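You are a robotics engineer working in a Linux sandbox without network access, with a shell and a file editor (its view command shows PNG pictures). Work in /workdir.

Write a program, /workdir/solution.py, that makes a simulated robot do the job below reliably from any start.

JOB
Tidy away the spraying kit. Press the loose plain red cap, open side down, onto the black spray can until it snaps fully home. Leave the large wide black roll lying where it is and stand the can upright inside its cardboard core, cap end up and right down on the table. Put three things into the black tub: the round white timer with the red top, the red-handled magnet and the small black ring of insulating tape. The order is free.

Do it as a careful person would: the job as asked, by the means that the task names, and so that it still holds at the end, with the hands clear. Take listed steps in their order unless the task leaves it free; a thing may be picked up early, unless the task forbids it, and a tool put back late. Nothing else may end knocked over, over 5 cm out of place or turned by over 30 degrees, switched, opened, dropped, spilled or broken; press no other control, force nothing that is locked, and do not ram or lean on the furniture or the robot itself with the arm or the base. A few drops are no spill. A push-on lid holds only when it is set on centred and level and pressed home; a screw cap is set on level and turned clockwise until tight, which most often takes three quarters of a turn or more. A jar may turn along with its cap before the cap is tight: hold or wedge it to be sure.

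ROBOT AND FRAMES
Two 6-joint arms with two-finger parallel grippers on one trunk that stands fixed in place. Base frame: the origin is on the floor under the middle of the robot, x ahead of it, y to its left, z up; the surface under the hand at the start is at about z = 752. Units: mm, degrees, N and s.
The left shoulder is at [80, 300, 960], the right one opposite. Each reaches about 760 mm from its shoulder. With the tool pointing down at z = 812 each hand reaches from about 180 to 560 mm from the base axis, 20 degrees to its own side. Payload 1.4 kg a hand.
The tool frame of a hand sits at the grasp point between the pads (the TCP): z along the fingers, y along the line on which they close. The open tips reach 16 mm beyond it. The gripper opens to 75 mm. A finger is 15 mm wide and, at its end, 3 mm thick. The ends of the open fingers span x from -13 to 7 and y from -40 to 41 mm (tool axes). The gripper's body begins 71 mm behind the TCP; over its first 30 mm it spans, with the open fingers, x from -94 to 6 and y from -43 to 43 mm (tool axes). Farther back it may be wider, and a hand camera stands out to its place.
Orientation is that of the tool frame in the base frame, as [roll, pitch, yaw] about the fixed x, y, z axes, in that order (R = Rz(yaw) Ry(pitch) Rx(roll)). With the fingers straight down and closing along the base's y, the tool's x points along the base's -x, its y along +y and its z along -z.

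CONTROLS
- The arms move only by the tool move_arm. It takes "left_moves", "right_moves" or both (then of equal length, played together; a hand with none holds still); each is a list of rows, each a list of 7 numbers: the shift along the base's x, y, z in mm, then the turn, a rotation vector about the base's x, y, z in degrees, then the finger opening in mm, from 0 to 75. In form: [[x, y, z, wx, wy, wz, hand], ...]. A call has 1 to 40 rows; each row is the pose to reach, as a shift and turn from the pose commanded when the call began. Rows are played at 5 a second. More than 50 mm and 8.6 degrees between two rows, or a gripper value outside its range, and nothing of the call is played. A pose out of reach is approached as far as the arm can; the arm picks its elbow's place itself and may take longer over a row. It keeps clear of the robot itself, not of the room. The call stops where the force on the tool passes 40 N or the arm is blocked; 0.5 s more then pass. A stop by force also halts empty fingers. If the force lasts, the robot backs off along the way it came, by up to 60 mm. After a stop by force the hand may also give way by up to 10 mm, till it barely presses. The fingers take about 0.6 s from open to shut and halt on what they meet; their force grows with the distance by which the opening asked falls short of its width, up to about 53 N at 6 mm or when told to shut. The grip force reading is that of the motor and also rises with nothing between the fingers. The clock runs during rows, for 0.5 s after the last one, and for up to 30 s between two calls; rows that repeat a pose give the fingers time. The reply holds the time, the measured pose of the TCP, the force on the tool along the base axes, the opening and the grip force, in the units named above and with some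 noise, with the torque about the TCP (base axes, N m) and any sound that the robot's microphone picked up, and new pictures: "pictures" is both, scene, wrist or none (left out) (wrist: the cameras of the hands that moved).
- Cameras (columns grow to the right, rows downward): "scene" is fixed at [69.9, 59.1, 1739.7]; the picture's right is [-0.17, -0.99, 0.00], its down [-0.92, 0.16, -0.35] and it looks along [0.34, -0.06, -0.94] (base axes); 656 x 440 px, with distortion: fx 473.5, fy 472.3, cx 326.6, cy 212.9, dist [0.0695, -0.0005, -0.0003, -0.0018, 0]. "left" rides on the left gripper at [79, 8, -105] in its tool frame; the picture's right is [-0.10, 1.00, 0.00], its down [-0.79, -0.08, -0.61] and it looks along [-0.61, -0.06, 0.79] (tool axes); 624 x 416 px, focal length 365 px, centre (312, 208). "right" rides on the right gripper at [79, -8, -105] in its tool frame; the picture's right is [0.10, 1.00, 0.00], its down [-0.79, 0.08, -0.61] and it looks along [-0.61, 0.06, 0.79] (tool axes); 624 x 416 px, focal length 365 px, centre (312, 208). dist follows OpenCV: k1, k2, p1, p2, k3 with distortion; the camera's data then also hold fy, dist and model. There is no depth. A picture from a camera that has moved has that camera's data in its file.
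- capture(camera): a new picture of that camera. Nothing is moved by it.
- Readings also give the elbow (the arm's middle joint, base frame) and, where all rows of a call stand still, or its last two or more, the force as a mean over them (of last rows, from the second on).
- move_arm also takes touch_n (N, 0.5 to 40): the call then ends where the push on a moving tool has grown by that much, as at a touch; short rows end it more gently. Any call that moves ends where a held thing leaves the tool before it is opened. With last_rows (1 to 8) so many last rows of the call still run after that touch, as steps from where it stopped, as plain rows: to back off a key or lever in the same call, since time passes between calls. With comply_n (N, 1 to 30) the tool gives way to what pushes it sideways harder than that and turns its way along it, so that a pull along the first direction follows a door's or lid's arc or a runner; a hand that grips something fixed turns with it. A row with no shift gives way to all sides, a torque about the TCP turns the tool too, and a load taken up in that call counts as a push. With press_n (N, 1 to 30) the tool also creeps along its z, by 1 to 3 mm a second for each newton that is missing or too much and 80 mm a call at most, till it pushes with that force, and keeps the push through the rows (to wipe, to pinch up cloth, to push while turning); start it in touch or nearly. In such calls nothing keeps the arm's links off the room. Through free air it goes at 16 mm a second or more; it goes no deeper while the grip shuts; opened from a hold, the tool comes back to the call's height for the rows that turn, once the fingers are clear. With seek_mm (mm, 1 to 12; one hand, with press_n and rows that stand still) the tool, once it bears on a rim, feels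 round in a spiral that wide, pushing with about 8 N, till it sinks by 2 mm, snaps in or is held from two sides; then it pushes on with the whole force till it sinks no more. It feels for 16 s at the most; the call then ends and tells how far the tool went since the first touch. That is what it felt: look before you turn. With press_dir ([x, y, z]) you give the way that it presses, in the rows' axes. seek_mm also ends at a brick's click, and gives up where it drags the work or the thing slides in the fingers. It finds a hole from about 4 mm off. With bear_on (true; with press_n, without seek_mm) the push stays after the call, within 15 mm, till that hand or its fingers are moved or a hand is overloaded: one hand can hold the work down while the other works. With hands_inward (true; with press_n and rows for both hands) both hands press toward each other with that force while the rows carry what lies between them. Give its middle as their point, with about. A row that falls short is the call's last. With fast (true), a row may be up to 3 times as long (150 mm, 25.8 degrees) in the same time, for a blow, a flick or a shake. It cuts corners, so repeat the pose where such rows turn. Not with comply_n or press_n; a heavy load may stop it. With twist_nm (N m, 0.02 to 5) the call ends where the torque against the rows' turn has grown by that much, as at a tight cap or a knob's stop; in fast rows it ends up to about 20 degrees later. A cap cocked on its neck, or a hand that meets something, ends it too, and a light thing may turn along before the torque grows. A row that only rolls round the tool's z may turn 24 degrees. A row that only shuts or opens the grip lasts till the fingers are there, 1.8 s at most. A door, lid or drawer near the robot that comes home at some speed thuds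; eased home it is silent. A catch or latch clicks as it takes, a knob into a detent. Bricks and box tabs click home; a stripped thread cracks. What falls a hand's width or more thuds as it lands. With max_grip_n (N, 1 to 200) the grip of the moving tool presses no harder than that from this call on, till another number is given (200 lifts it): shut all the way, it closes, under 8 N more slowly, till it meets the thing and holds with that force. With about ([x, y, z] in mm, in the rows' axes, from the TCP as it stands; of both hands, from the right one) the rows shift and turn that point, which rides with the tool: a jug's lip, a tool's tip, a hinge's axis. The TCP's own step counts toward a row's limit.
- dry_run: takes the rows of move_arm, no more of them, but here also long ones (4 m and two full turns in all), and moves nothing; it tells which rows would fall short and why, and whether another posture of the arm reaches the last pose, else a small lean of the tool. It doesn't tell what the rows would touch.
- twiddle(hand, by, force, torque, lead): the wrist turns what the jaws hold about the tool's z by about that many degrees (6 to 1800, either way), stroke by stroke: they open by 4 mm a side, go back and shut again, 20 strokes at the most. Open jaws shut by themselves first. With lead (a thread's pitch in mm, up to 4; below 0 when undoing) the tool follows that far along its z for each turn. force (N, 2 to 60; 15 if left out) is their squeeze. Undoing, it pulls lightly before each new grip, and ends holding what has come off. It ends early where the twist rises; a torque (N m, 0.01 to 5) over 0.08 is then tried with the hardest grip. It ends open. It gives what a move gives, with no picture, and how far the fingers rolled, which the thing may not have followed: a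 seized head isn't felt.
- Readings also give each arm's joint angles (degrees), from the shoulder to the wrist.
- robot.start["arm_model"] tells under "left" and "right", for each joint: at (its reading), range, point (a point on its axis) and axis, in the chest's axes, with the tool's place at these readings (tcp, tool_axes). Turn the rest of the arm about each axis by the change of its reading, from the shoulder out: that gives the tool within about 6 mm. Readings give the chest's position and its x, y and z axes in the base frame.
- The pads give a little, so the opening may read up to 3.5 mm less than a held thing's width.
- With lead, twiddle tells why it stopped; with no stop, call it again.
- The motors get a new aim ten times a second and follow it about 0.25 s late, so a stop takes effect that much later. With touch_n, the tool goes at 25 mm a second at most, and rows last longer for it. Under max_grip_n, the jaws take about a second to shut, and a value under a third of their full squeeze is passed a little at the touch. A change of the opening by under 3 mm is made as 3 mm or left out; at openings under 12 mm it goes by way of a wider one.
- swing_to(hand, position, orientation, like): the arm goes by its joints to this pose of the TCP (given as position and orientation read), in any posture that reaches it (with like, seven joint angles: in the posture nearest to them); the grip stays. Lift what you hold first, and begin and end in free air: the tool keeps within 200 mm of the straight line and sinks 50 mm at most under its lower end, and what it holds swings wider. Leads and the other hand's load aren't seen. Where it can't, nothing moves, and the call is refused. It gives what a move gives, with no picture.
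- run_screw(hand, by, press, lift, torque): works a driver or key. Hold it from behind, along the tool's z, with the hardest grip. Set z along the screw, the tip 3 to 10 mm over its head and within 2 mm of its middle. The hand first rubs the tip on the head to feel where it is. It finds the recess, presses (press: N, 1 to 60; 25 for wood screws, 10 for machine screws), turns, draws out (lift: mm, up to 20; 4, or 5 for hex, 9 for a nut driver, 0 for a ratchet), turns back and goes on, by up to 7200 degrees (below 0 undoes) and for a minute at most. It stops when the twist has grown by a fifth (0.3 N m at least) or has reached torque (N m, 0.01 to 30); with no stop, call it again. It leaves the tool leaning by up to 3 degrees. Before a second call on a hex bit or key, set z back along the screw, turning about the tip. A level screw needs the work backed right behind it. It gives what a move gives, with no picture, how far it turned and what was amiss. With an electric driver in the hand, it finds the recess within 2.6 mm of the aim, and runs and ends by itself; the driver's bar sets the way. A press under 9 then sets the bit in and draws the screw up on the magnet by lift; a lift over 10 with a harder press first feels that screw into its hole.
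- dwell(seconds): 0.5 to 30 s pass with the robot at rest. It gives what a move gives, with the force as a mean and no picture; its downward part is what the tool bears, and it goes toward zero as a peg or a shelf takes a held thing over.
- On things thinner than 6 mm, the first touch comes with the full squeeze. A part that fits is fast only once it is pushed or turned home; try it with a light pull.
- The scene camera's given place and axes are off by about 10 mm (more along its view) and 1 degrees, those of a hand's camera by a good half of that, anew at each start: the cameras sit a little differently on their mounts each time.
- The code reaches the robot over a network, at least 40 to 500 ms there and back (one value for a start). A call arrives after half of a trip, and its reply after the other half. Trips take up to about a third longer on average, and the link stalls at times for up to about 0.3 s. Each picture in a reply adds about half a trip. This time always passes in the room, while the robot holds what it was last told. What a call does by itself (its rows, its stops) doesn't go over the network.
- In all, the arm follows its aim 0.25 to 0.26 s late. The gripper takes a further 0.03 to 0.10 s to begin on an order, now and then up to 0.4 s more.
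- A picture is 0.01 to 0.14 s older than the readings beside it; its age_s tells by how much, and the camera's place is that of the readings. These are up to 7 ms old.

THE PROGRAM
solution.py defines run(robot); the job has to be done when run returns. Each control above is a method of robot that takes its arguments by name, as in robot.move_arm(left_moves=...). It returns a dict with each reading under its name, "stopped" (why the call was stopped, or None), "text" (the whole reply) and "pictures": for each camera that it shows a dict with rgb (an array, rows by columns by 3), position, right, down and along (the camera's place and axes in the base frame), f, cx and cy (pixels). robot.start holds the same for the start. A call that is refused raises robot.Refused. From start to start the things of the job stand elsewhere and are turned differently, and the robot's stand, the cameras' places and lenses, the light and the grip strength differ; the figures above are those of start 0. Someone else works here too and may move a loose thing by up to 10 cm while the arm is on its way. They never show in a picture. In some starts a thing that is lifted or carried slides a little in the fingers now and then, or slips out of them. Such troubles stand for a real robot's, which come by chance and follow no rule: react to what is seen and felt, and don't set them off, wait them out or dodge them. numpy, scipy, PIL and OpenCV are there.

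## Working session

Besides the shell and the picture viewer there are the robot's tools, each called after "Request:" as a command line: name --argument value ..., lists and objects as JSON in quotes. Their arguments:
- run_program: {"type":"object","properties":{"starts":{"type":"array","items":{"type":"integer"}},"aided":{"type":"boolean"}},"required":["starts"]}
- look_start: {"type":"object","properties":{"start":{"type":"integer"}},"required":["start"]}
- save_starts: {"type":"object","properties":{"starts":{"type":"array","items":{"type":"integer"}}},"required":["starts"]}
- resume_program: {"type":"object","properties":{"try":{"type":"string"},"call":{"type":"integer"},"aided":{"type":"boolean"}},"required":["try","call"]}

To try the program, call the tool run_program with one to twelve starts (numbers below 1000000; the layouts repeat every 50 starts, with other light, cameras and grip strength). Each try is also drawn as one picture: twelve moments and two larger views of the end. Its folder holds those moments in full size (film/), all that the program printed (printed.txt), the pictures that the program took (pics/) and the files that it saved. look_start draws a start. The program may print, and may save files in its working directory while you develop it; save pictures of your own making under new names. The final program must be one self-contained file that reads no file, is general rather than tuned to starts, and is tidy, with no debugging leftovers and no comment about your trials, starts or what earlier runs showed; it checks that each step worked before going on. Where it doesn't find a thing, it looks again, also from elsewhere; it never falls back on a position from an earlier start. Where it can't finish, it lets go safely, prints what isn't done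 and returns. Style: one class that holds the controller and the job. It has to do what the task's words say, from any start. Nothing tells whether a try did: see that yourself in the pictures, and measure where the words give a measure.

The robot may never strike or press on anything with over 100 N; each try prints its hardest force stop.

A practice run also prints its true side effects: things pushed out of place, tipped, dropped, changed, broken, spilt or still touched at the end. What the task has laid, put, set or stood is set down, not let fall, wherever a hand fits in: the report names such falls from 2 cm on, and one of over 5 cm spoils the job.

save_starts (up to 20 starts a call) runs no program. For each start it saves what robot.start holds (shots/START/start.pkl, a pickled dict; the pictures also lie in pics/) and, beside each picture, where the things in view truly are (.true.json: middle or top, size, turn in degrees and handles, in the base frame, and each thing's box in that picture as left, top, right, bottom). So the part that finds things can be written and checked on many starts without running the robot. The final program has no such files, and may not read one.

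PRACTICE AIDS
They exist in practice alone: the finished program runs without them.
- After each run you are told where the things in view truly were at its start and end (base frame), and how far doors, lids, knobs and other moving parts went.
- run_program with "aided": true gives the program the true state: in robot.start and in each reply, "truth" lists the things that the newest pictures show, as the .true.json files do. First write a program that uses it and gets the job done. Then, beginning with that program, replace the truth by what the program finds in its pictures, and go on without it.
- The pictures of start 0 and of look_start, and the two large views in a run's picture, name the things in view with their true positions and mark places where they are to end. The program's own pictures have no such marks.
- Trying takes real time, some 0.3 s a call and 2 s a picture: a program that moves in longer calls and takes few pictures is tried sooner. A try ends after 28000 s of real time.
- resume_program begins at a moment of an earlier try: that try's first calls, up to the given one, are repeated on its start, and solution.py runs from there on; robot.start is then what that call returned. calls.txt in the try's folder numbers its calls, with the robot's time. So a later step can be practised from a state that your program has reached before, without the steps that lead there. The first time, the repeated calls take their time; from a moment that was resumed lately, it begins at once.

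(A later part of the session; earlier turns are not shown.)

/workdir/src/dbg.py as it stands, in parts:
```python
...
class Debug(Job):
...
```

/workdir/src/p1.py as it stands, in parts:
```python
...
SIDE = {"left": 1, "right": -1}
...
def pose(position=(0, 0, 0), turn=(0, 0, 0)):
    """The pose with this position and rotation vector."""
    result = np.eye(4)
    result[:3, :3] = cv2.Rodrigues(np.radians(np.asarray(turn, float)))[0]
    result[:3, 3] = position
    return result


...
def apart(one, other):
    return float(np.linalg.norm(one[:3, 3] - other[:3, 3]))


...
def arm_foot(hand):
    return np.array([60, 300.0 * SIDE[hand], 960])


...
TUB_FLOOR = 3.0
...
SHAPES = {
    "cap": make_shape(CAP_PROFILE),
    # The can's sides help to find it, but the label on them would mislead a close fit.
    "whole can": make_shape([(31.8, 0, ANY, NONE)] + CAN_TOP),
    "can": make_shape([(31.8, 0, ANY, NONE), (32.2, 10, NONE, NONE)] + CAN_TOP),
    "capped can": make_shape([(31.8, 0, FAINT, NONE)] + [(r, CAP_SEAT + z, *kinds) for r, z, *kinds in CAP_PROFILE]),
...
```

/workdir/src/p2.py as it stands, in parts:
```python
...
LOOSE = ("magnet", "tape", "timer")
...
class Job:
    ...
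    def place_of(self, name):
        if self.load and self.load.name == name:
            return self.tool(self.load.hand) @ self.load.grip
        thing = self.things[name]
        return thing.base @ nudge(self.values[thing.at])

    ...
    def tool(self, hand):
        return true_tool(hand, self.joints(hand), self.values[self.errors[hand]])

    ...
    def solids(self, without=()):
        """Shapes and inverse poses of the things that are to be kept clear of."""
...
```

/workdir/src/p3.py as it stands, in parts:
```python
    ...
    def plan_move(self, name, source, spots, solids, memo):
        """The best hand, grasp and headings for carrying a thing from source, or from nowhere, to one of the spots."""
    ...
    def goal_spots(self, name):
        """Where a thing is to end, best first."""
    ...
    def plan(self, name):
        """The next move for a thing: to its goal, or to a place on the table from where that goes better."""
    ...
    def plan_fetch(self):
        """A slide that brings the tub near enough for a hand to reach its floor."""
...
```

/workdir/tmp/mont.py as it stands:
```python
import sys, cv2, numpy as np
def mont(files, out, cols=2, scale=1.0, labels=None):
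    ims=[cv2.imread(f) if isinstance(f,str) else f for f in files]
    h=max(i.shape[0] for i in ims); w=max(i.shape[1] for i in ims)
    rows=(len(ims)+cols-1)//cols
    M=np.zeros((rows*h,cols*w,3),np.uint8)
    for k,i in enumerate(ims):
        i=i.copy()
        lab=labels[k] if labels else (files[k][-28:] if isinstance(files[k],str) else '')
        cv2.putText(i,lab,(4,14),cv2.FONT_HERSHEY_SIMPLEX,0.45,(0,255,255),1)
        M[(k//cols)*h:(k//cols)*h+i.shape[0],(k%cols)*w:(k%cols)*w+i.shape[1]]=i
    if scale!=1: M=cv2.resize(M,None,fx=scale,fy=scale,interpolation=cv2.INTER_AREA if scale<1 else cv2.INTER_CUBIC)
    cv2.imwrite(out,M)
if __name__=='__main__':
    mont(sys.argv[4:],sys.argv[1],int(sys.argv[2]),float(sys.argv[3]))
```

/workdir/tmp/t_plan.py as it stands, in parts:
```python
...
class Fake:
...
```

```bash
cd /workdir && sed -n '331,$p' src/p3.py; cat src/dbg.py
```

```text
        seen = self.look(hand)
        if seen[name] is None and thorough and self.mishaps[self.working_on] < 3:
            seen[name] = self.look("scene")[name]
        self.alarms[name] += seen[name] is False
        if seen[name] is False and self.alarms[name] < 4:
            raise RuntimeError(f"the {name} is no longer where it was")
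        return seen

    def inspect(self, hand, name, near):
        """Looks at a thing from a place where it shows well."""
        tool = self.viewpoint(hand, name, near)
        if tool is not None:
            self.travel(hand, tool)
        self.confirm(hand, name)

    def grip(self, hand, name, grasp, held):
        """Closes the fingers on a thing. held() gives the thing's pose, turned as the grasp needs it."""
        hover = raised(held() @ grasp.tool, grasp.lift)
        if self.room(hand, hover, self.balls(hand), self.solids()) < AMPLE:
            self.set_fingers(hand, grasp.take)
        self.travel(hand, hover)
        if not self.confirm(hand, name, thorough=False)[name]:
            self.inspect(hand, name, hover)
            self.travel(hand, hover)
        self.set_fingers(hand, grasp.take)
        self.settle(hand, raised(held() @ grasp.tool, grasp.lift), 4)
        if self.lower(hand, raised(held() @ grasp.tool, 2)) > 7:
            raise RuntimeError(f"the {hand} hand met something on its way down to the {name}")
        self.confirm(hand, name, thorough=False)
        self.settle(hand, held() @ grasp.tool, 2.2)
        self.set_fingers(hand, 0, SQUEEZE[name])
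        width = self.readings[f"{hand}_opening"]
        if not -6 < width - grasp.width < 7:
            raise RuntimeError(f"the fingers closed to {width:.0f} mm on the {name}")
        grip = inverse(self.tool(hand)) @ held()
        grip[1, 3] = inverse(grasp.tool)[1, 3]
        self.load = Record(hand=hand, name=name, grasp=grasp, grip=grip, width=width, shaky=False)

    def let_go(self, placed, lift, loose=3):
        """Opens the fingers, takes the thing to stand there, and lifts them clear."""
        load, self.load = self.load, None
        self.borne[load.hand] = 0
        self.note(load.name, placed, loose, sunk=0.5 if placed[2, 3] < TABLE + 1 else 3)
        self.set_fingers(load.hand, load.grasp.leave)
        clear = placed[2, 3] + self.things[load.name].shape.height + 35 - self.tool(load.hand)[2, 3]
        self.lift(load.hand, max(clear, lift))

    def set_down(self):
        """Lowers what is held, by feel, onto the table below and lets go of it."""
        hand, name = self.load.hand, self.load.name
        height = carry(self.place_of(name), self.things[name].shape.skin)[:, 2].min() - TABLE
        self.lower(hand, raised(self.tool(hand), -height - 1), within=6)
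        self.glide(hand, self.tool(hand), bear=0)
        self.let_go(pose((*self.place_of(name)[:2, 3], TABLE)), 30, loose=6)

    def take(self, plan):
        """Grips a thing and lifts it a little. If it doesn't sit as it should, it is put back."""
        hand, name = plan.hand, plan.name
        self.grip(hand, name, plan.grasp, lambda: yawed(self.place_of(name)[:3, 3], plan.take.heading))
        start, grip = self.tool(hand), self.load.grip
        if WEIGHT[name] > 1:
            self.glide(hand, raised(start, 2), bear=WEIGHT[name])
        self.glide(hand, raised(start, 30), pace=15, bear=WEIGHT[name])
        if (not self.look(hand)[name] or apart(grip, self.load.grip) > 14) and self.mishaps[name] < 3:
            self.set_down()
            raise RuntimeError(f"the {name} has slid in the fingers")

    def carry_out(self, plan):
        """Takes a thing, unless it is held already, and sets it down at its spot."""
        self.trace("plan", plan)
        hand, name, spot = plan.hand, plan.name, plan.spot
        self.relays[name] += spot.host is None
        if not self.load:
            self.take(plan)

        def meant():
            return yawed(carry(self.place_of(spot.host), spot.offset) if spot.host else spot.position, plan.leave.heading)

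        def goal(height=0):
            return raised(meant(), height) @ inverse(self.load.grip)

        if spot.host:
            self.inspect(hand, spot.host, goal(spot.lift))
        self.travel(hand, goal(spot.lift))
        seen = self.confirm(hand, spot.host) if spot.host else self.look(hand)
        if spot.host and not seen[name] and self.mishaps[name] < 3:
            self.load.shaky = True
            raise RuntimeError(f"the {name} has slid in the fingers")
        self.settle(hand, goal(spot.lift), 4)
        balls, solids = hand_balls(hand, plan.grasp.leave, self.mounts[hand]), self.solids()
        short = next((short for short in (-1, 2, 5, 8) if self.room(hand, goal(short), balls, solids) > 2), 10)
        short = 3 if spot.host == "can" else short
        for offset in (0, 6, -6) if spot.host == "roll" else (0,):
            aside = carry(yawed((0, 0, 0), plan.leave.heading), np.array([offset, 0, 0]))
            if offset:
                self.lift(hand, 20)
                self.settle(hand, shifted(goal(spot.lift), aside), 3)
            above = short + self.lower(hand, shifted(goal(short), aside), within=2 if spot.host in ("can", "roll") else 3)
            if above < 14 or self.load.shaky:
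                break
        else:
            self.load.shaky = self.mishaps[name] % 2 == 1
            raise RuntimeError(f"the {name} met something on its way down")
        if spot.host == "can":
            self.set_fingers(hand, 0, 24)
            self.press(hand)
        elif WEIGHT[name] > 1:
            self.glide(hand, self.tool(hand), bear=0)
        self.let_go(shifted(meant(), (self.place_of(name) - meant())[:3, 3] * (1, 1, 0)), spot.lift)
        if self.look(hand)[name] is False and spot.host != "can":
            self.lose(name)
        elif spot.host == "tub":
            self.stow(name, self.place_of(name))
        elif spot.host == "can":
            self.capped = True
            del self.things["cap"]
            self.note("can", self.place_of("can"), loose=3, shape=SHAPES["capped can"])

    def stow(self, name, placed):
        """From now on a thing goes with the tub."""
        self.things.pop(name, None)
        self.stowed[name] = Record(shape=SHAPES[name], base=inverse(self.place_of("tub")) @ placed)

    def press(self, hand):
        """Presses straight down, harder and harder until the cap is heard to snap, and eases off again."""
        seat = self.tool(hand)
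        for force in (9, 15, 20, 25, 30, 34):
            if self.snapped or self.miss(hand, seat, rise=0) > 8:
                break
            self.glide(hand, raised(seat, self.tool(hand)[2, 3] - seat[2, 3]), bear=-force)
        self.glide(hand, raised(seat, self.tool(hand)[2, 3] - seat[2, 3]), bear=0)

    def push_cap(self):
        """Presses the cap home from above with the shut fingers."""
        self.mishaps["cap"] += 1
        self.working_on = "cap"
        grasp = Record(tool=leaning((-1, 0, CAP_SEAT + 51 + 17), 0, 12))
        solids, position = self.solids(["can"]), self.place_of("can")[:3, 3]
        ways = [(self.reach(hand, grasp, position, 24, 30, solids, {}), hand) for hand in SIDE]
        ways = [(way.score + 5 * (hand in self.calibrated), way.heading, hand) for way, hand in ways if way]
        if not ways:
            raise RuntimeError("no hand can press on the cap")
        _, heading, hand = max(ways)
        self.calibrate(hand, [position])
        self.travel(hand, raised(yawed(position, heading) @ grasp.tool, 35))
        self.confirm(hand, "can")
        self.set_fingers(hand, 24)
        self.lower(hand, raised(yawed(self.place_of("can")[:3, 3], heading) @ grasp.tool, 4))
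        self.press(hand)
        self.lift(hand, 40)

    def slide(self, plan):
        """Slides the tub by its rim."""
        self.trace("slide", plan)
        hand, pinch = plan.hand, plan.grasp
        self.relays["tub"] += 1
        self.grip(hand, "tub", pinch, lambda: self.place_of("tub"))
        if self.tub_home is None:
            self.tub_home = self.place_of("tub")
        start, end = self.tool(hand), raised(plan.end @ inverse(self.load.grip), 2)
        for share in np.linspace(0, 1, step_count(start, end, 20, 5) + 1)[1:]:
            self.glide(hand, blend(start, end, share), pace=12)
        self.settle(hand, end, 4)
        self.put_tub_down()
        self.confirm(hand, "tub", thorough=False)

    def put_tub_down(self):
        placed = self.place_of("tub")
        self.let_go(yawed((*placed[:2, 3], TABLE), yaw_of(placed)), 40, loose=6)

    # ------------------------------------------------------------------------------------- job

    def is_done(self, name):
        if name == "cap":
            return self.capped and self.snapped
        if name == "can":
            return self.capped and {"can", "roll"} <= set(self.things) and apart(*map(self.place_of, ("can", "roll"))) < 12
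        if name == "tub":
            return self.tub_home is None or name in self.things and apart(self.place_of(name), self.tub_home) < TUB_HOME
        return name in self.stowed

    def plan_for(self, name):
        """The next move toward getting a thing where it is to end; None if there is none."""
        if name in ("cap", "can"):
            return self.plan(name)
        span = min(math.dist(self.place_of("tub")[:2, 3], arm_foot(hand)[:2]) for hand in SIDE)
        slide = self.plan_return() if name == "tub" else span > 622 and self.relays["tub"] < 5 and self.plan_fetch()
        plan = slide and (self.plan_clearing(slide) or not slide.blockers and slide)
        return plan or name != "tub" and self.plan(name)

    def next_step(self):
        """Does one move of the job. False if there is none that can be done."""
        if self.load:
            name, solids = self.load.name, self.solids()
            ready = not self.load.shaky and self.mishaps[name] < 8 and HOSTS[name] in self.things and (name != "can" or self.snapped)
            plan = ready and self.plan_move(name, None, self.goal_spots(name), solids, {})
            plan = plan or self.plan_move(name, None, self.table_spots(name, solids), solids, {})
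            if plan:
                self.carry_out(plan)
            return bool(plan)
        if self.capped and not self.snapped and self.mishaps["cap"] < 6 and "can" in self.things:
            self.push_cap()
            return True
        for name, host in HOSTS.items():
            if self.is_done(name) or not {name, host} <= set(self.things) or name == "can" and not self.snapped:
                continue
            plan = self.mishaps[name] < 8 and self.plan_for(name)
            if not plan:
                continue
            self.working_on = plan.name
            if plan.hand not in self.calibrated:
                self.calibrate(plan.hand, [self.place_of(plan.name)[:3, 3], self.place_of(host)[:3, 3]])
                hand, plan = plan.hand, self.plan_for(name)
                if not plan or plan.hand != hand:
                    return True
            if plan.name == "tub":
                self.slide(plan)
            else:
                self.carry_out(plan)
            return True
        return False

    def back_off(self):
        """After a mishap, lets go of what isn't properly held and lifts the hand clear."""
        hand = self.active
        if self.load and self.load.name == "tub":
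            self.put_tub_down()
        elif not self.load and self.openings[hand] == 0:
            self.set_fingers(hand, min(75, self.readings[f"{hand}_opening"] + 14))
        for height in (90, 60, 30):
            if joint_room(self.posture(hand, raised(self.tool(hand), height))) > 1:
                self.lift(hand, height)
                break

    def run(self):
        troubled = False
        for _ in range(40):
            try:
                if troubled:
                    self.back_off()
                troubled = False
                self.survey()
                if not self.next_step():
                    break
            except (RuntimeError, self.robot.Refused) as trouble:
                print(f"{trouble}; looking again")
                self.trace("TROUBLE", trouble)
                self.mishaps[self.working_on] += 1
                troubled = True
                if self.mishaps[self.working_on] > 10:
                    break
        with contextlib.suppress(RuntimeError, self.robot.Refused):
            if self.load:
                self.set_down()
        print("not done:", [name for name in HOSTS if not self.is_done(name)])


def run(robot):
    Job(robot).run()


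import os, pickle, time
np.set_printoptions(suppress=True, linewidth=200, precision=1)
TRUE = {'lid': 'cap', 'kitchen timer': 'timer', 'insulating tape': 'tape', 'duct tape': 'roll', 'pick-up magnet': 'magnet', 'spray can': 'can', 'plastic tub': 'tub'}


def overlay(picture, edges_at, placed, colour):
    if not hasattr(picture, 'drawn'):
        picture.drawn = np.ascontiguousarray(np.clip(215 * picture.rgb[..., ::-1] ** 0.8, 0, 255).astype(np.uint8))
        picture.drawn[~picture.free, 0] |= 64
    share = edges_at.share
    for u, v in np.round(project(picture, carry(placed, edges_at(placed).points))).astype(int):
        picture.drawn[v, u] = colour
    edges_at.share = share


class Debug(Job):
    def __init__(self, robot):
        self.log = open('log.txt', 'w'); self.count = 0; self.t0 = time.time(); self.line = []; self.last = None
        super().__init__(robot)

    def say(self, *a):
        print('%5.1f' % self.readings['clock'], *a, file=self.log, flush=True)

    def trace(self, kind, *a):
        if kind in ('track', 'load'):
            source, name, share, fit, picture, edges_at, expected = a
            if share > 0.05:
                overlay(picture, edges_at, expected, (255, 0, 255))
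                if fit: overlay(picture, edges_at, fit.placed, (0, 255, 0))
                self.line.append('%s %.1f/%.2f' % (name, share, fit.score if fit else 0) + (' d%s' % parts(inverse(self.load.grip) @ self.mounts[source] @ fit.placed) if kind == 'load' and fit else ''))
        elif kind == 'glide':
            hand, goal, reply = a; t = self.tool(hand)
            extra = [l[:70] for l in reply['text'].split('\n') if not l.startswith(('left', 'right', 'chest', 'move_arm', 'clock', 'stop')) or 'short' in l]
            self.say('  g', hand[0], goal[:3, 3].round(), 'miss', np.r_[t[:3, 3] - goal[:3, 3], parts(inverse(goal) @ t)[3:]], 'F', reply[hand + '_wrist_force'], 'b%.0f' % self.borne[hand], 'o', reply[hand + '_opening'], (reply['stopped'] or '')[:60], *extra)
        elif kind == 'plan':
            p = a[0]; self.say('PLAN', p.name, p.hand, 'tilt %.0f' % np.degrees(np.arccos(-p.grasp.tool[2, 2])), 'at', p.grasp.tool[:3, 3], 'w', p.grasp.width, *([] if p.source is None else ['from', p.source.round(), 'hd %.0f gap %.0f' % (p.take.heading, p.take.gap)]), '->', p.spot.host, p.spot.offset.round(), 'hd %.0f gap %.0f' % (p.leave.heading, p.leave.gap), 'score %.1f' % p.score)
        elif kind == 'slide':
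            p = a[0]; self.say('SLIDE', p.hand, 'tilt %.0f' % np.degrees(np.arccos(-p.grasp.tool[2, 2])), 'at', p.grasp.tool[:3, 3], 'from', self.place_of('tub')[:2, 3], 'to', p.end[:2, 3], 'score %.1f' % p.score)
        elif kind == 'map':
            im = np.dstack([a[0] * 255, np.minimum(self.open_table * 3, 255), a[0] * 0]).astype(np.uint8)
            for c in self.spare_spots: im[tuple(((c[:2] - MAP_CORNER) / MAP_CELL).astype(int))] = (0, 0, 255)
            cv2.imwrite('map.png', im[::-1, ::-1])
        elif kind == 'search':
            self.say(kind, a[0], *['%d,%d:%.2f' % (*p, v) for p, v in a[1]])
        else:
            self.say(kind, *a)

    def look(self, source):
        self.line = []; before = dict(self.things); old = {n: self.place_of(n) for n in self.things}
        seen = super().look(source); self.count += 1; picture = self.newest[source][0]
        if hasattr(picture, 'drawn'): cv2.imwrite('v%02d_%s.jpg' % (self.count, source), picture.drawn, [cv2.IMWRITE_JPEG_QUALITY, 92])
        self.say('LOOK', self.count, source, '; '.join(self.line), 'MISSED' * (False in seen.values()), *[n for n, v in seen.items() if v is False], *['MOVED %s %s' % (n, (self.place_of(n) - old[n])[:3, 3]) for n in before if apart(old[n], self.place_of(n)) > 2 or self.things[n] is not before[n]])
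        return seen

    def set_fingers(self, hand, opening, *a):
        super().set_fingers(hand, opening, *a)
        self.say('  fingers', hand[0], opening, '->', self.readings[hand + '_opening'], 'grip', self.readings[hand + '_grasp_force'])

    def survey(self):
        super().survey()
        self.say('SURVEY', {n: self.place_of(n)[:3, 3].round().astype(int).tolist() for n in self.things}, 'real %.0f cpu %.0f s, call %d' % (time.time() - self.t0, time.process_time(), self.robot.calls))
        pickle.dump({k: v for k, v in vars(self).items() if k not in ('robot', 'log', 't0')}, open('state%d.pkl' % self.robot.calls, 'wb'))


class Counted:
    def __init__(self, robot):
        self.robot, self.start, self.calls = robot, robot.start, 0

    def __getattr__(self, name):
        if name == 'Refused':
            return self.robot.Refused
        def call(**kw):
            self.calls += 1; t = time.time(); r = getattr(self.robot, name)(**kw)
            with open('calls.pkl', 'ab') as f: pickle.dump((self.calls, name, kw, {k: v for k, v in r.items() if k != 'pictures'}, time.time() - t), f)
            return r
        return call


RESUME = None


def run(robot):
    robot = Counted(robot)
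    if RESUME:
        state = pickle.load(open('/workdir/runs/%s/state%d.pkl' % RESUME, 'rb'))
        robot.start = {**robot.start, 'pictures': {hand: state['finger_shots'][hand][0] for hand in SIDE}}
        robot.calls = RESUME[1]
    job = Debug(robot)
    if RESUME:
        vars(job).update(state)
    job.run()
```

```bash
cd /workdir && cat tmp/t_flow.py; cat tmp/sub.py; cat tmp/replay.py; cat tmp/st.py; grep -h "PLAN tape" runs/014_start*/log.txt | cut -c1-170
```

```text
"""Kinematic dry flow of the whole job on cached layouts."""
import sys; sys.path.insert(0,'/workdir/tmp')
from top import *
def flow(s):
    r=Fake(); r.start=pickle.load(open(f'/workdir/shots/{s}/start.pkl','rb')); J=Debug(r); st=pickle.load(open(f'/workdir/tmp/states/{s}.pkl','rb'))
    for k in ('mean','spread','values','covariance','things','open_table','spare_spots','calibrated'): setattr(J,k,st[k])
    out=[]; t0=time.time(); lanes=[]; tl=lambda p:np.degrees(np.arccos(-p.grasp.tool[2,2])); im=None
    def carry_out(p):
        out.append('%s%s %s%.0f %.0f'%(p.name[:3],'' if p.spot.host else '~',p.hand[0],tl(p),p.score)+(' [%s g%.0f/%.0f sw%.0f D%.0f]'%(p.spot.offset[:2].round().astype(int),p.take.gap,p.leave.gap,p.leave.heading-bearing(p.hand,p.spot.position),math.dist(p.spot.position[:2],arm_foot(p.hand)[:2])) if p.spot.host=='tub' and p.score<3 else '')); J.relays[p.name]+=p.spot.host is None
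        J.note(p.name,pose(p.spot.position))
        if p.spot.host=='tub': J.stow(p.name,J.place_of(p.name))
        if p.spot.host=='can': del J.things['cap']; J.capped=J.snapped=True; J.note('can',J.place_of('can'),shape=SHAPES['capped can'])
    def slide(p):
        J.relays['tub']+=1
        if J.tub_home is None: J.tub_home=J.place_of('tub')
        ease=min(joint_room(J.posture(p.hand,f@p.grasp.tool)) for f in (p.end,J.place_of('tub')))
        out.append('SLIDE %s%.0f%s %.0fmm e%.0f %.0f'%(p.hand[0],tl(p),'c'*int(p.grasp.cost>0.06*tl(p)+1),apart(p.end,J.place_of('tub')),ease,p.score)); lanes.append(top(J,[(p.lane[:,:3],(0,180,180))]))
        J.note('tub',p.end)
    J.carry_out=carry_out; J.slide=slide
    for _ in range(14):
        if not J.next_step(): break
    print(s,', '.join(out),'LEFT' ,[n for n in HOSTS if not J.is_done(n) and n in J.things],'%.0fs'%(time.time()-t0),flush=True)
    if lanes: cv2.imwrite(f'lane{s}.png',lanes[0])
for s in eval(sys.argv[1]): flow(s)
def sub(f, a, b):
    f='/workdir/src/'+f; s=open(f).read(); assert s.count(a)==1, (f,a,s.count(a)); open(f,'w').write(s.replace(a,b))
def between(f, a, b, new):
    f='/workdir/src/'+f; s=open(f).read(); i=s.index(a); j=s.index(b,i+1); open(f,'w').write(s[:i]+new+s[j:])
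"""Replays recorded replies (by order) under the current code, from a survey state."""
import sys,glob,json,re; sys.path.insert(0,'/workdir/tmp')
from st import *
from PIL import Image
class End(Exception): pass
def calls_of(run):
    f=open(f'/workdir/runs/{run}/calls.pkl','rb'); out=[]
    while True:
        try: out.append(pickle.load(f))
        except EOFError: return out
def states_of(run): return sorted(int(re.findall(r'state(\d+)',f)[0]) for f in glob.glob(f'/workdir/runs/{run}/state*.pkl'))
def captures(run):
    """(call number, camera, shot loader, readings before)"""
    files=[f for f in sorted(glob.glob(f'/workdir/runs/{run}/pics/*.png')) if '/000_' not in f]; out=[]; rd={}
    for n,name,kw,r,_ in calls_of(run):
        if name=='capture':
            f=files[len(out)]; assert kw['camera'] in f
            out.append((n,kw['camera'],(lambda f=f:{**json.load(open(f[:-4]+'.json')),'rgb':np.array(Image.open(f).convert('RGB'))}),dict(rd)))
        else: rd.update(r)
    return out
def at_capture(J,cap):
    n,cam,shot,rd=cap; J.readings.update(rd); J.robot.start={'pictures':{cam:shot()}}; return cam
import sys; sys.path.insert(0,'/workdir/tmp')
from t_plan import *
def st(run,call):
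    s=int(run.split('start')[1]); S=pickle.load(open(f'/workdir/runs/{run}/state{call}.pkl','rb'))
    r=Fake(); r.start={**S['readings'],'pictures':{h:S['finger_shots'][h][0] for h in SIDE}}; J=Debug(r); vars(J).update(S); return J
130.3 PLAN tape right tilt 35 at [-5.  23.5 21.5] w 14 from [255. 171. 750.] hd 128 gap 15 -> tub [24.  0.  3.] hd 28 gap 8 score 6.7
171.5 PLAN tape left tilt 35 at [-5.  23.5 21.5] w 14 from [481. 313. 750.] hd 26 gap 18 -> tub [24.  0.  3.] hd 5 gap 8 score 5.5
139.5 PLAN tape right tilt 40 at [-4.8 23.5 21.1] w 14 from [353. 227. 750.] hd 73 gap 15 -> tub [32.  0.  3.] hd 42 gap 4 score -1.6
183.5 PLAN tape left tilt 35 at [-5.  23.5 21.5] w 14 from [525. 263. 750.] hd 19 gap 17 -> tub [24.  0.  3.] hd -38 gap 7 score 5.0
195.4 PLAN tape left tilt 30 at [ -5.  -23.5  21.9] w 14 from [305. 194. 750.] hd 37 gap 11 -> tub [32.  0.  3.] hd -59 gap 8 score 4.6
326.7 PLAN tape left tilt 25 at [ -5.  -23.5  22. ] w 14 from [497. 237. 750.] hd -32 gap 18 -> tub [32.  0.  3.] hd -19 gap 8 score 6.0
247.3 PLAN tape right tilt 25 at [ -5.  -23.5  22. ] w 14 from [395. 179. 750.] hd 43 gap 17 -> tub [-32.   0.   3.] hd 29 gap 8 score 6.7
188.4 PLAN tape left tilt 25 at [-5.  23.5 22. ] w 14 from [435. 197. 750.] hd -15 gap 17 -> tub [-24.   0.   3.] hd -33 gap 7 score 4.5
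137.7 PLAN tape left tilt 40 at [ -4.8 -23.5  21.1] w 14 from [361. 270. 750.] hd 78 gap 17 -> tub [32. -8.  3.] hd -10 gap 7 score 0.1
169.9 PLAN tape left tilt 40 at [ -4.8 -23.5  21.1] w 14 from [373. 173. 750.] hd 2 gap 17 -> tub [32. -8.  3.] hd -10 gap 7 score 0.0
223.0 PLAN tape left tilt 40 at [ -4.8 -23.5  21.1] w 14 -> None [395. 255. 750.] hd -8 gap 17 score 12.5
241.0 PLAN tape left tilt 40 at [ -4.8 -23.5  21.1] w 14 from [397. 255. 750.] hd -8 gap 18 -> tub [32. -8.  3.] hd -10 gap 7 score -0.9
284.8 PLAN tape left tilt 40 at [ -4.8 -23.5  21.1] w 14 from [482. 195. 750.] hd -26 gap 17 -> tub [32. -8.  3.] hd -10 gap 7 score -0.8
343.2 PLAN tape left tilt 40 at [ -4.8 -23.5  21.1] w 14 -> None [395. 240. 750.] hd -10 gap 17 score 12.5
361.2 PLAN tape left tilt 40 at [ -4.8 -23.5  21.1] w 14 from [397. 242. 750.] hd -10 gap 18 -> tub [32. -8.  3.] hd -10 gap 7 score -1.2
312.2 PLAN tape left tilt 35 at [-5.  23.5 21.5] w 14 from [503. 208. 750.] hd 12 gap 18 -> tub [24.  0.  3.] hd 12 gap 5 score 2.4
339.3 PLAN tape right tilt 30 at [ -5.  -23.5  21.9] w 14 from [ 528. -118.  750.] hd 21 gap 16 -> tub [24.  0.  3.] hd -4 gap 7 score 5.1
```

```bash
cd /workdir && cat tmp/t_lean2.py; cat tmp/creep.py; ls tmp | head -100
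```

```text
import sys; sys.path.insert(0,'/workdir/tmp')
from replay import *
D=pickle.load(open('/workdir/tmp/cans.pkl','rb')); J=st('014_start0',3); J.things={}
def prep(d):
    run,k,shot,op,hand,m,grip=d; pic=make_picture(shot); J.mounts[hand]=m; J.readings[hand+'_opening']=op; J.mask_hand(pic,hand); return pic
if __name__=='__main__':
  ims=[]
  for run,i in (('014_start0',0),('014_start0',1),('013_start3',1),('014_start18',0),('014_start18',1),('013_start8',2)):
    d=[d for d in D if d[0]==run][i]; pic=prep(d); m,grip=d[5:]; sh=SHAPES['capped can']; e=J.edge_finder(pic,pose((500,0,1200)),'can',sh)
    f=fit_outline(pic,e,inverse(m)@grip,np.diag((0.7,0.7,1.5,0.15,0.15,0.5))**2); z=1.15
    im=cv2.resize(d[2]['rgb'][:390,130:510,::-1].copy(),None,fx=z,fy=z,interpolation=cv2.INTER_CUBIC)
    for p in project(pic,carry(f.placed,e(f.placed).points)): cv2.circle(im,tuple(np.round((p+.5-(130,0))*z-.5).astype(int)),1,(0,255,0),-1)
    cv2.putText(im,'%s %s %.2f'%(run,d[1],f.score),(3,14),0,.5,(255,0,0)); ims.append(im)
  cv2.imwrite('/workdir/tmp/m.png',np.vstack([np.hstack(ims[:3]),np.hstack(ims[3:])]))
import re,glob,sys,numpy as np
name=sys.argv[1]; rows=[]
for f in sorted(glob.glob('/workdir/runs/%s_start*/log.txt'%sys.argv[2])):
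    cur=None
    for l in open(f):
        if ' PLAN ' in l:
            m=re.search(r'PLAN (\w+) (\w)\w+ tilt (\d+) at \[([^]]*)\] w (\d+) from',l)
            cur=dict(run=f.split('/')[-2],tilt=int(m[3]),at=m[4].split(),hand=m[2],o=[],d=[],end='',g=0,held=False) if m and m[1]==name else None
            if cur: rows.append(cur)
        elif cur:
            m=re.search(r'fingers . 0 -> ([\d.]+) grip ([\d.]+)',l)
            if m and not cur['o']: cur['o'].append(float(m[1])); cur['g']=float(m[2]); cur['held']=True
            elif 'fingers' in l and not m: cur['held']=False
            m=re.search(r' o ([\d.]+)',l)
            if m and cur['held']: cur['o'].append(float(m[1]))
            m=re.search(name+r' (\S+) d\[([^]]*)\]',l)
            if m: cur['d'].append([float(x) for x in m[2].split()])
            if 'TROUBLE' in l: cur['end']=l.split('TROUBLE')[1].strip()[:30]; cur=None
for r in sorted(rows,key=lambda r:r['tilt']):
    if r['o']: print(r['run'],r['hand'],r['tilt'],r['at'][1],'grip %.0f'%r['g'],'o %.1f>%.1f'%(r['o'][0],r['o'][-1]),np.sum(r['d'],0).round(0),r['end'])
a.txt
b.txt
cans.pkl
creep.py
e1.py
e14.py
e15.py
e16.py
e2.py
e3.py
ed.py
f.txt
f1.txt
f2.txt
finger.pkl
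fr.py
fric.py
l.txt
lag.py
lane1.png
lane11.png
lane14.png
lane18.png
lane19.png
lane2.png
lane20.png
lane21.png
lane22.png
lane23.png
lane25.png
lane26.png
lane27.png
lane29.png
lane3.png
lane30.png
lane32.png
lane33.png
lane34.png
lane35.png
lane36.png
lane37.png
lane39.png
lane4.png
lane6.png
lane7.png
lane9.png
log.txt
m.png
m1.png
m2.png
map0.png
map1.png
map10.png
map11.png
map12.png
map13.png
map14.png
map15.png
map16.png
map17.png
map18.png
map19.png
map2.png
map20.png
map21.png
map22.png
map23.png
map24.png
map25.png
map26.png
map27.png
map28.png
map29.png
map3.png
map30.png
map31.png
map32.png
map33.png
map34.png
map35.png
map36.png
map37.png
map38.png
map39.png
map4.png
map5.png
map6.png
map7.png
map8.png
map9.png
mont.py
ov.py
plate.png
plate.py
replay.py
s17.jpg
s20.jpg
s24.jpg
s34.jpg
sid.pkl
```

```bash
cd /workdir && cat > tmp/t_span.py <<'EOF'
import sys; sys.path.insert(0,'/workdir/tmp')
from top import *
def load(s):
    r=Fake(); r.start=pickle.load(open(f'/workdir/shots/{s}/start.pkl','rb')); J=Debug(r); st=pickle.load(open(f'/workdir/tmp/states/{s}.pkl','rb'))
    for k in ('mean','spread','values','covariance','things','open_table','spare_spots','calibrated'): setattr(J,k,st[k])
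    return J
tl=lambda p:np.degrees(np.arccos(-p.grasp.tool[2,2]))
if __name__=='__main__':
  for s in eval(sys.argv[1]):
    J=load(s); span=min(math.dist(J.place_of("tub")[:2, 3], arm_foot(hand)[:2]) for hand in SIDE); out=[]
    if span<650:
        for end in (-1,1):
            J.stowed["magnet"] = Record(shape=SHAPES["magnet"], base=pose((42 * end, 0, TUB_FLOOR)))
            ring = J.plan_move("tape", None, J.goal_spots("tape"), J.solids(LOOSE), {}); del J.stowed['magnet']
            out.append('%s%.0f g%.0f %.1f'%(ring.hand[0],tl(ring),ring.leave.gap,ring.score) if ring else 'none')
        m=J.plan('magnet'); f=J.plan_fetch() if span>540 else None
        out.append('mag %.1f'%m.score if m else 'mag none'); out.append('fetch %.0fmm %.1f %s'%(apart(f.end,J.place_of('tub')),f.score,f.blockers) if f else '-')
    print(s,'span %.0f'%span,out,flush=True)
EOF
export OPENBLAS_NUM_THREADS=1; (python tmp/t_span.py "range(0,40,2)" > tmp/a.txt 2>&1 &  python tmp/t_span.py "range(1,40,2)" > tmp/b.txt 2>&1; wait); cat tmp/a.txt tmp/b.txt | sort -k3 -n
```

```text
28 span 376 ['r30 g8 7.0', 'r20 g8 5.2', 'mag 8.5', '-']
5 span 408 ['r30 g8 7.0', 'r20 g8 5.2', 'mag 5.3', '-']
38 span 452 ['l20 g7 6.2', 'l20 g8 6.4', 'mag 10.6', '-']
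16 span 558 ['l25 g6 5.3', 'l35 g7 6.5', 'mag 9.1', 'fetch 8mm 6.5 []']
0 span 570 ['r35 g6 5.6', 'r25 g5 4.4', 'mag 9.4', 'fetch 28mm 5.7 []']
24 span 578 ['r35 g8 4.2', 'r25 g6 3.2', 'mag 7.1', 'fetch 28mm 5.1 []']
10 span 579 ['l35 g6 3.1', 'l30 g8 2.7', 'mag 4.1', 'fetch 4mm 5.6 []']
13 span 588 ['l35 g8 2.9', 'l30 g8 3.4', 'mag 5.1', 'fetch 13mm 4.4 []']
12 span 601 ['l35 g6 3.1', 'l35 g6 3.8', 'mag 2.9', 'fetch 26mm 4.8 []']
15 span 601 ['r35 g8 2.7', 'r40 g6 0.5', 'mag 1.2', 'fetch 26mm 4.1 []']
17 span 614 ['l35 g8 -0.1', 'l40 g3 -5.3', 'mag -8.5', 'fetch 14mm 2.2 []']
8 span 614 ['r40 g7 1.3', 'r40 g7 0.3', 'mag 0.6', 'fetch 14mm 1.4 []']
27 span 625 ['none', 'none', 'mag -22.0', 'fetch 25mm 1.8 []']
21 span 626 ['l45 g3 -2.9', 'none', 'mag -5.2', 'fetch 26mm 1.2 []']
31 span 631 ['none', 'none', 'mag -20.7', 'fetch 31mm 0.9 []']
2 span 635 ['none', 'none', 'mag -23.1', 'fetch 35mm -0.1 []']
29 span 636 ['none', 'none', 'mag -25.8', 'fetch 104mm -2.0 []']
22 span 638 ['none', 'none', 'mag -23.9', 'fetch 117mm -1.5 []']
9 span 647 ['none', 'none', 'mag -26.1', "fetch 72mm -4.3 ['timer']"]
25 span 652 []
14 span 654 []
20 span 656 []
3 span 658 []
11 span 663 []
19 span 667 []
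7 span 689 []
39 span 697 []
26 span 699 []
18 span 701 []
33 span 701 []
37 span 702 []
23 span 708 []
36 span 719 []
34 span 723 []
30 span 726 []
35 span 730 []
32 span 738 []
4 span 762 []
6 span 762 []
1 span 763 []
```

```bash
cd /workdir && export OPENBLAS_NUM_THREADS=1; python tmp/t_lean2.py; grep -n -A45 "PLAN can" runs/014_start18/log.txt | cut -c1-210 | sed -n 1,60p
```

```text
247:347.8 PLAN can right tilt 20 at [  3.    0.  153.3] w 65 from [ 348. -107.  750.] hd 34 gap 108 -> roll [0. 0. 0.] hd 10 gap 89 score 15.0
248-351.0   g r [ 351. -106.  986.] miss [-1.   0.4 -1.3 -0.1  0.1  0.3] F [-0.7, -0.6, -0.6] b0 o 75.0 
249-351.0 LOOK 45 right roll 0.4/0.85; tub 0.7/0.84; can 0.6/0.84  MOVED can [-1.8  1.4  0.2]
250-351.0   fingers r 75 -> 75.0 grip 0.1
251-353.2   g r [ 349. -104.  954.] miss [ 0.4  0.3  0.4  0.1  0.5 -0.1] F [-0.8, -2.1, 0.4] b0 o 75.0 
252-354.4   g r [ 349. -104.  939.] miss [-0.2 -0.8 -2.3  0.1  0.1  0.1] F [1.3, 1.2, 1.7] b0 o 75.0 
253-355.6   g r [ 349. -104.  920.] miss [-0.4  0.6  2.  -0.2 -0.4  0.1] F [0.0, 0.1, 1.7] b0 o 75.0 
254-356.8   g r [ 349. -104.  906.] miss [ 0.2  0.1  0.2 -0.1 -0.  -0.1] F [-0.5, -0.4, 1.6] b0 o 75.0 
255-358.0   g r [ 349. -104.  905.] miss [-0.4 -0.8 -1.4  0.4  0.2  0.1] F [-1.9, -2.4, -1.0] b0 o 75.0 
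256-358.0 LOOK 46 right roll 0.5/0.79; can 0.6/0.66  MOVED can [4.  1.2 0.3]
257-359.6   g r [ 353. -103.  904.] miss [ 2.   1.3  1.4 -0.  -0.2 -0. ] F [-2.9, -2.5, -0.9] b0 o 75.0 
258-360.6   g r [ 354. -103.  904.] miss [-1.4 -1.6 -3.4 -0.   0.3 -0. ] F [4.1, 3.8, 1.3] b0 o 75.0 
259-362.4   fingers r 0 -> 65.4 grip 29.6
260-363.7   g r [ 352. -104.  902.] miss [-1.1 -0.5  0.6 -0.   0.3  0. ] F [-3.1, -2.3, -5.2] b4 o 65.4 
261-365.1   g r [ 352. -104.  930.] miss [ 1.4  0.7 -0.1  0.   0.2  0.1] F [-1.3, -0.7, -6.4] b4 o 65.4 
262-365.1 LOOK 47 right can 0.6/0.47 d[ 1.6 -2.2 -5.4  0.1  0.1  0. ]; roll 0.4/0.78  MOVED can [ 2.5 -0.9 -5.4]
263-367.6   g r [ 353. -103.  980.] miss [ 0.5 -0.2 -0.2  0.  -0.1 -0. ] F [0.4, 0.4, -6.3] b4 o 65.4 
264-370.9   g r [ 398. -370.  981.] miss [-1.1  1.3  1.6  0.1 -0.2 -0.2] F [-5.3, 1.9, -6.6] b4 o 65.4 
265-370.9 LOOK 48 right can 0.6/0.43 d[-0.   0.  -0.1  0.1  0.1 -0. ]; roll 1.0/0.84; tub 0.8/0.85 
266-373.8   g r [ 454. -228.  981.] miss [ 0.3 -0.1 -0.3  0.2 -0.2 -0.1] F [-9.3, -2.2, -7.8] b4 o 65.4 
267-373.8 LOOK 49 right can 0.6/0.44 d[-0.2 -0.1 -0.2 -0.1  0.1 -0. ]; roll 0.1/0.00; tub 0.6/0.79 
268-373.8 LOOK 50 scene roll 0.6/0.83; tub 1.0/0.87 
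269-376.5   g r [ 454. -228.  950.] miss [-0.6  0.6  0.1 -0.3 -0.1 -0.1] F [-0.1, -0.4, -1.9] b4 o 65.4 
270-377.7   g r [ 454. -228.  935.] miss [ 8.2  1.3 11.2 -0.1 -2.2  0.2] F [4.6, 0.8, 3.5] b4 o 65.4 
271-378.7   g r [ 462. -226.  954.] miss [-2.2 -1.6 -6.8  0.3  0.5  0.1] F [-4.0, 0.7, -4.5] b4 o 65.4 
272-379.9   g r [ 462. -226.  966.] miss [-5.1  0.5 -1.  -0.2  1.3 -0.2] F [-3.3, -0.5, -6.1] b4 o 65.4 
273-381.2   g r [ 460. -227.  981.] miss [-0.1  0.2 -2.6  0.   0.3  0. ] F [-3.7, -0.2, -4.8] b4 o 65.4 
274-382.6   g r [ 460. -227.  949.] miss [-0.1 -1.2 -0.2  0.1  0.2  0.1] F [5.7, 0.6, -1.1] b4 o 65.4 
275-383.8   g r [ 460. -227.  932.] miss [13.7  3.2 11.6 -0.1 -3.9 -0.2] F [8.7, -0.2, 2.8] b4 o 65.4 
276-384.8   g r [ 474. -223.  952.] miss [-4.4 -1.4 -6.6  0.2  1.1  0. ] F [-2.0, -1.3, -5.1] b4 o 65.4 
277-386.0   g r [ 474. -223.  964.] miss [-9.1 -1.3 -3.7 -0.1  2.3  0. ] F [-2.5, -0.2, -6.9] b4 o 65.4 
278-387.5   g r [ 448. -229.  981.] miss [ 0.6 -0.2 -1.8  0.1 -0.  -0.2] F [1.5, 0.0, -5.4] b4 o 65.4 
279-388.9   g r [ 448. -229.  949.] miss [-0.9 -0.4  0.7  0.  -0.  -0.1] F [0.5, 1.0, -3.2] b4 o 65.4 
280-390.1   g r [ 448. -229.  934.] miss [ 8.3  1.5 12.8 -0.  -2.2  0. ] F [5.1, 0.6, 5.1] b4 o 65.4 
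281-390.1 TROUBLE the can met something on its way down
282-391.1   g r [ 457. -227.  955.] miss [-0.7 -0.1 -7.6 -0.   0.1  0. ] F [-1.5, 0.3, -4.9] b4 o 65.4 
283-392.3   g r [ 457. -227.  969.] miss [-7.2 -0.5 -2.7 -0.1  1.8  0.1] F [-2.3, -0.9, -7.9] b4 o 65.4 
284-394.2   g r [ 457. -227. 1037.] miss [ 0.6 -0.7 -0.9  0.2  0.2  0.2] F [-6.8, -0.7, -8.8] b4 o 65.4 
285-394.2   fingers l 75 -> 75.0 grip 0.0
286-396.8   g r [ 255. -300. 1060.] miss [ 0.1 -0.6 -0.4 -0.   0.1  0. ] F [2.1, 0.8, -1.0] b4 o 65.4 
287-396.8 LOOK 51 scene roll 1.0/0.83; tub 1.0/0.87 
288-396.8   fingers l 75 -> 75.0 grip 0.0
289-396.8 SURVEY {'tub': [683, 26, 750], 'roll': [455, -229, 750], 'can': [261, -303, 904]} real 1053 cpu 98 s, call 237
290:396.8 PLAN can right tilt 20 at [  3.    0.  153.3] w 65 -> roll [0. 0. 0.] hd 10 gap 89 score 15.0
291-400.5   g r [ 398. -370.  981.] miss [ 0.7  0.2  0.5 -0.1 -0.4 -0.2] F [-7.2, 2.6, -7.5] b4 o 65.4 
292-400.5 LOOK 52 right can 0.6/0.20 d[-1.3  0.5  3.7  0.  -0.1 -0. ]; roll 0.9/0.74; tub 0.8/0.85 MISSED can
293-403.6   g r [ 454. -228.  981.] miss [-0.6  1.1 -0.2  0.2  0.2 -0.2] F [-7.7, -1.8, -7.7] b4 o 65.4 
294-403.6 LOOK 53 right can 0.6/0.20 d[-1.1  0.6  3.7  0.  -0.1 -0. ]; roll 0.1/0.00; tub 0.6/0.81 MISSED can
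295-403.6 LOOK 54 scene roll 0.6/0.78; tub 1.0/0.88 
296-403.6 TROUBLE the can has slid in the fingers
297-405.7   g r [ 453. -227.  989.] miss [-0.3 -0.2 -0.2 -0.   0.1  0. ] F [-3.7, -0.7, -5.1] b4 o 65.4 
298-406.7   g r [ 453. -227. 1003.] miss [ 0.1 -0.1  0.4  0.1 -0.1 -0. ] F [-4.5, -2.1, -6.8] b4 o 65.4 
299-408.6   g r [ 453. -227. 1071.] miss [-0.1 -0.1 -0.5 -0.2  0.2  0. ] F [-5.1, -1.6, -8.9] b4 o 65.4 
300-408.6   fingers l 75 -> 75.0 grip 0.1
301-411.2   g r [ 255. -300. 1060.] miss [ 0.5 -0.9  0.9 -0.1  0.   0.3] F [2.1, 1.3, -0.4] b4 o 65.4 
302-411.2 LOOK 55 scene roll 1.0/0.83; tub 1.0/0.87 
303-411.2   fingers l 75 -> 75.0 grip 0.1
304-411.2 SURVEY {'tub': [683, 26, 750], 'roll': [455, -229, 750], 'can': [262, -303, 905]} real 1098 cpu 100 s, call 247
305:411.2 PLAN can right tilt 20 at [  3.    0.  153.3] w 65 -> None [ 470. -105.  750.] hd 25 gap 96 score 13.5
306-415.6   g r [ 469. -104.  966.] miss [-2.1  1.1 -0.4  0.  -0.3 -0.2] F [-7.3, -3.8, -7.3] b4 o 65.4 
```

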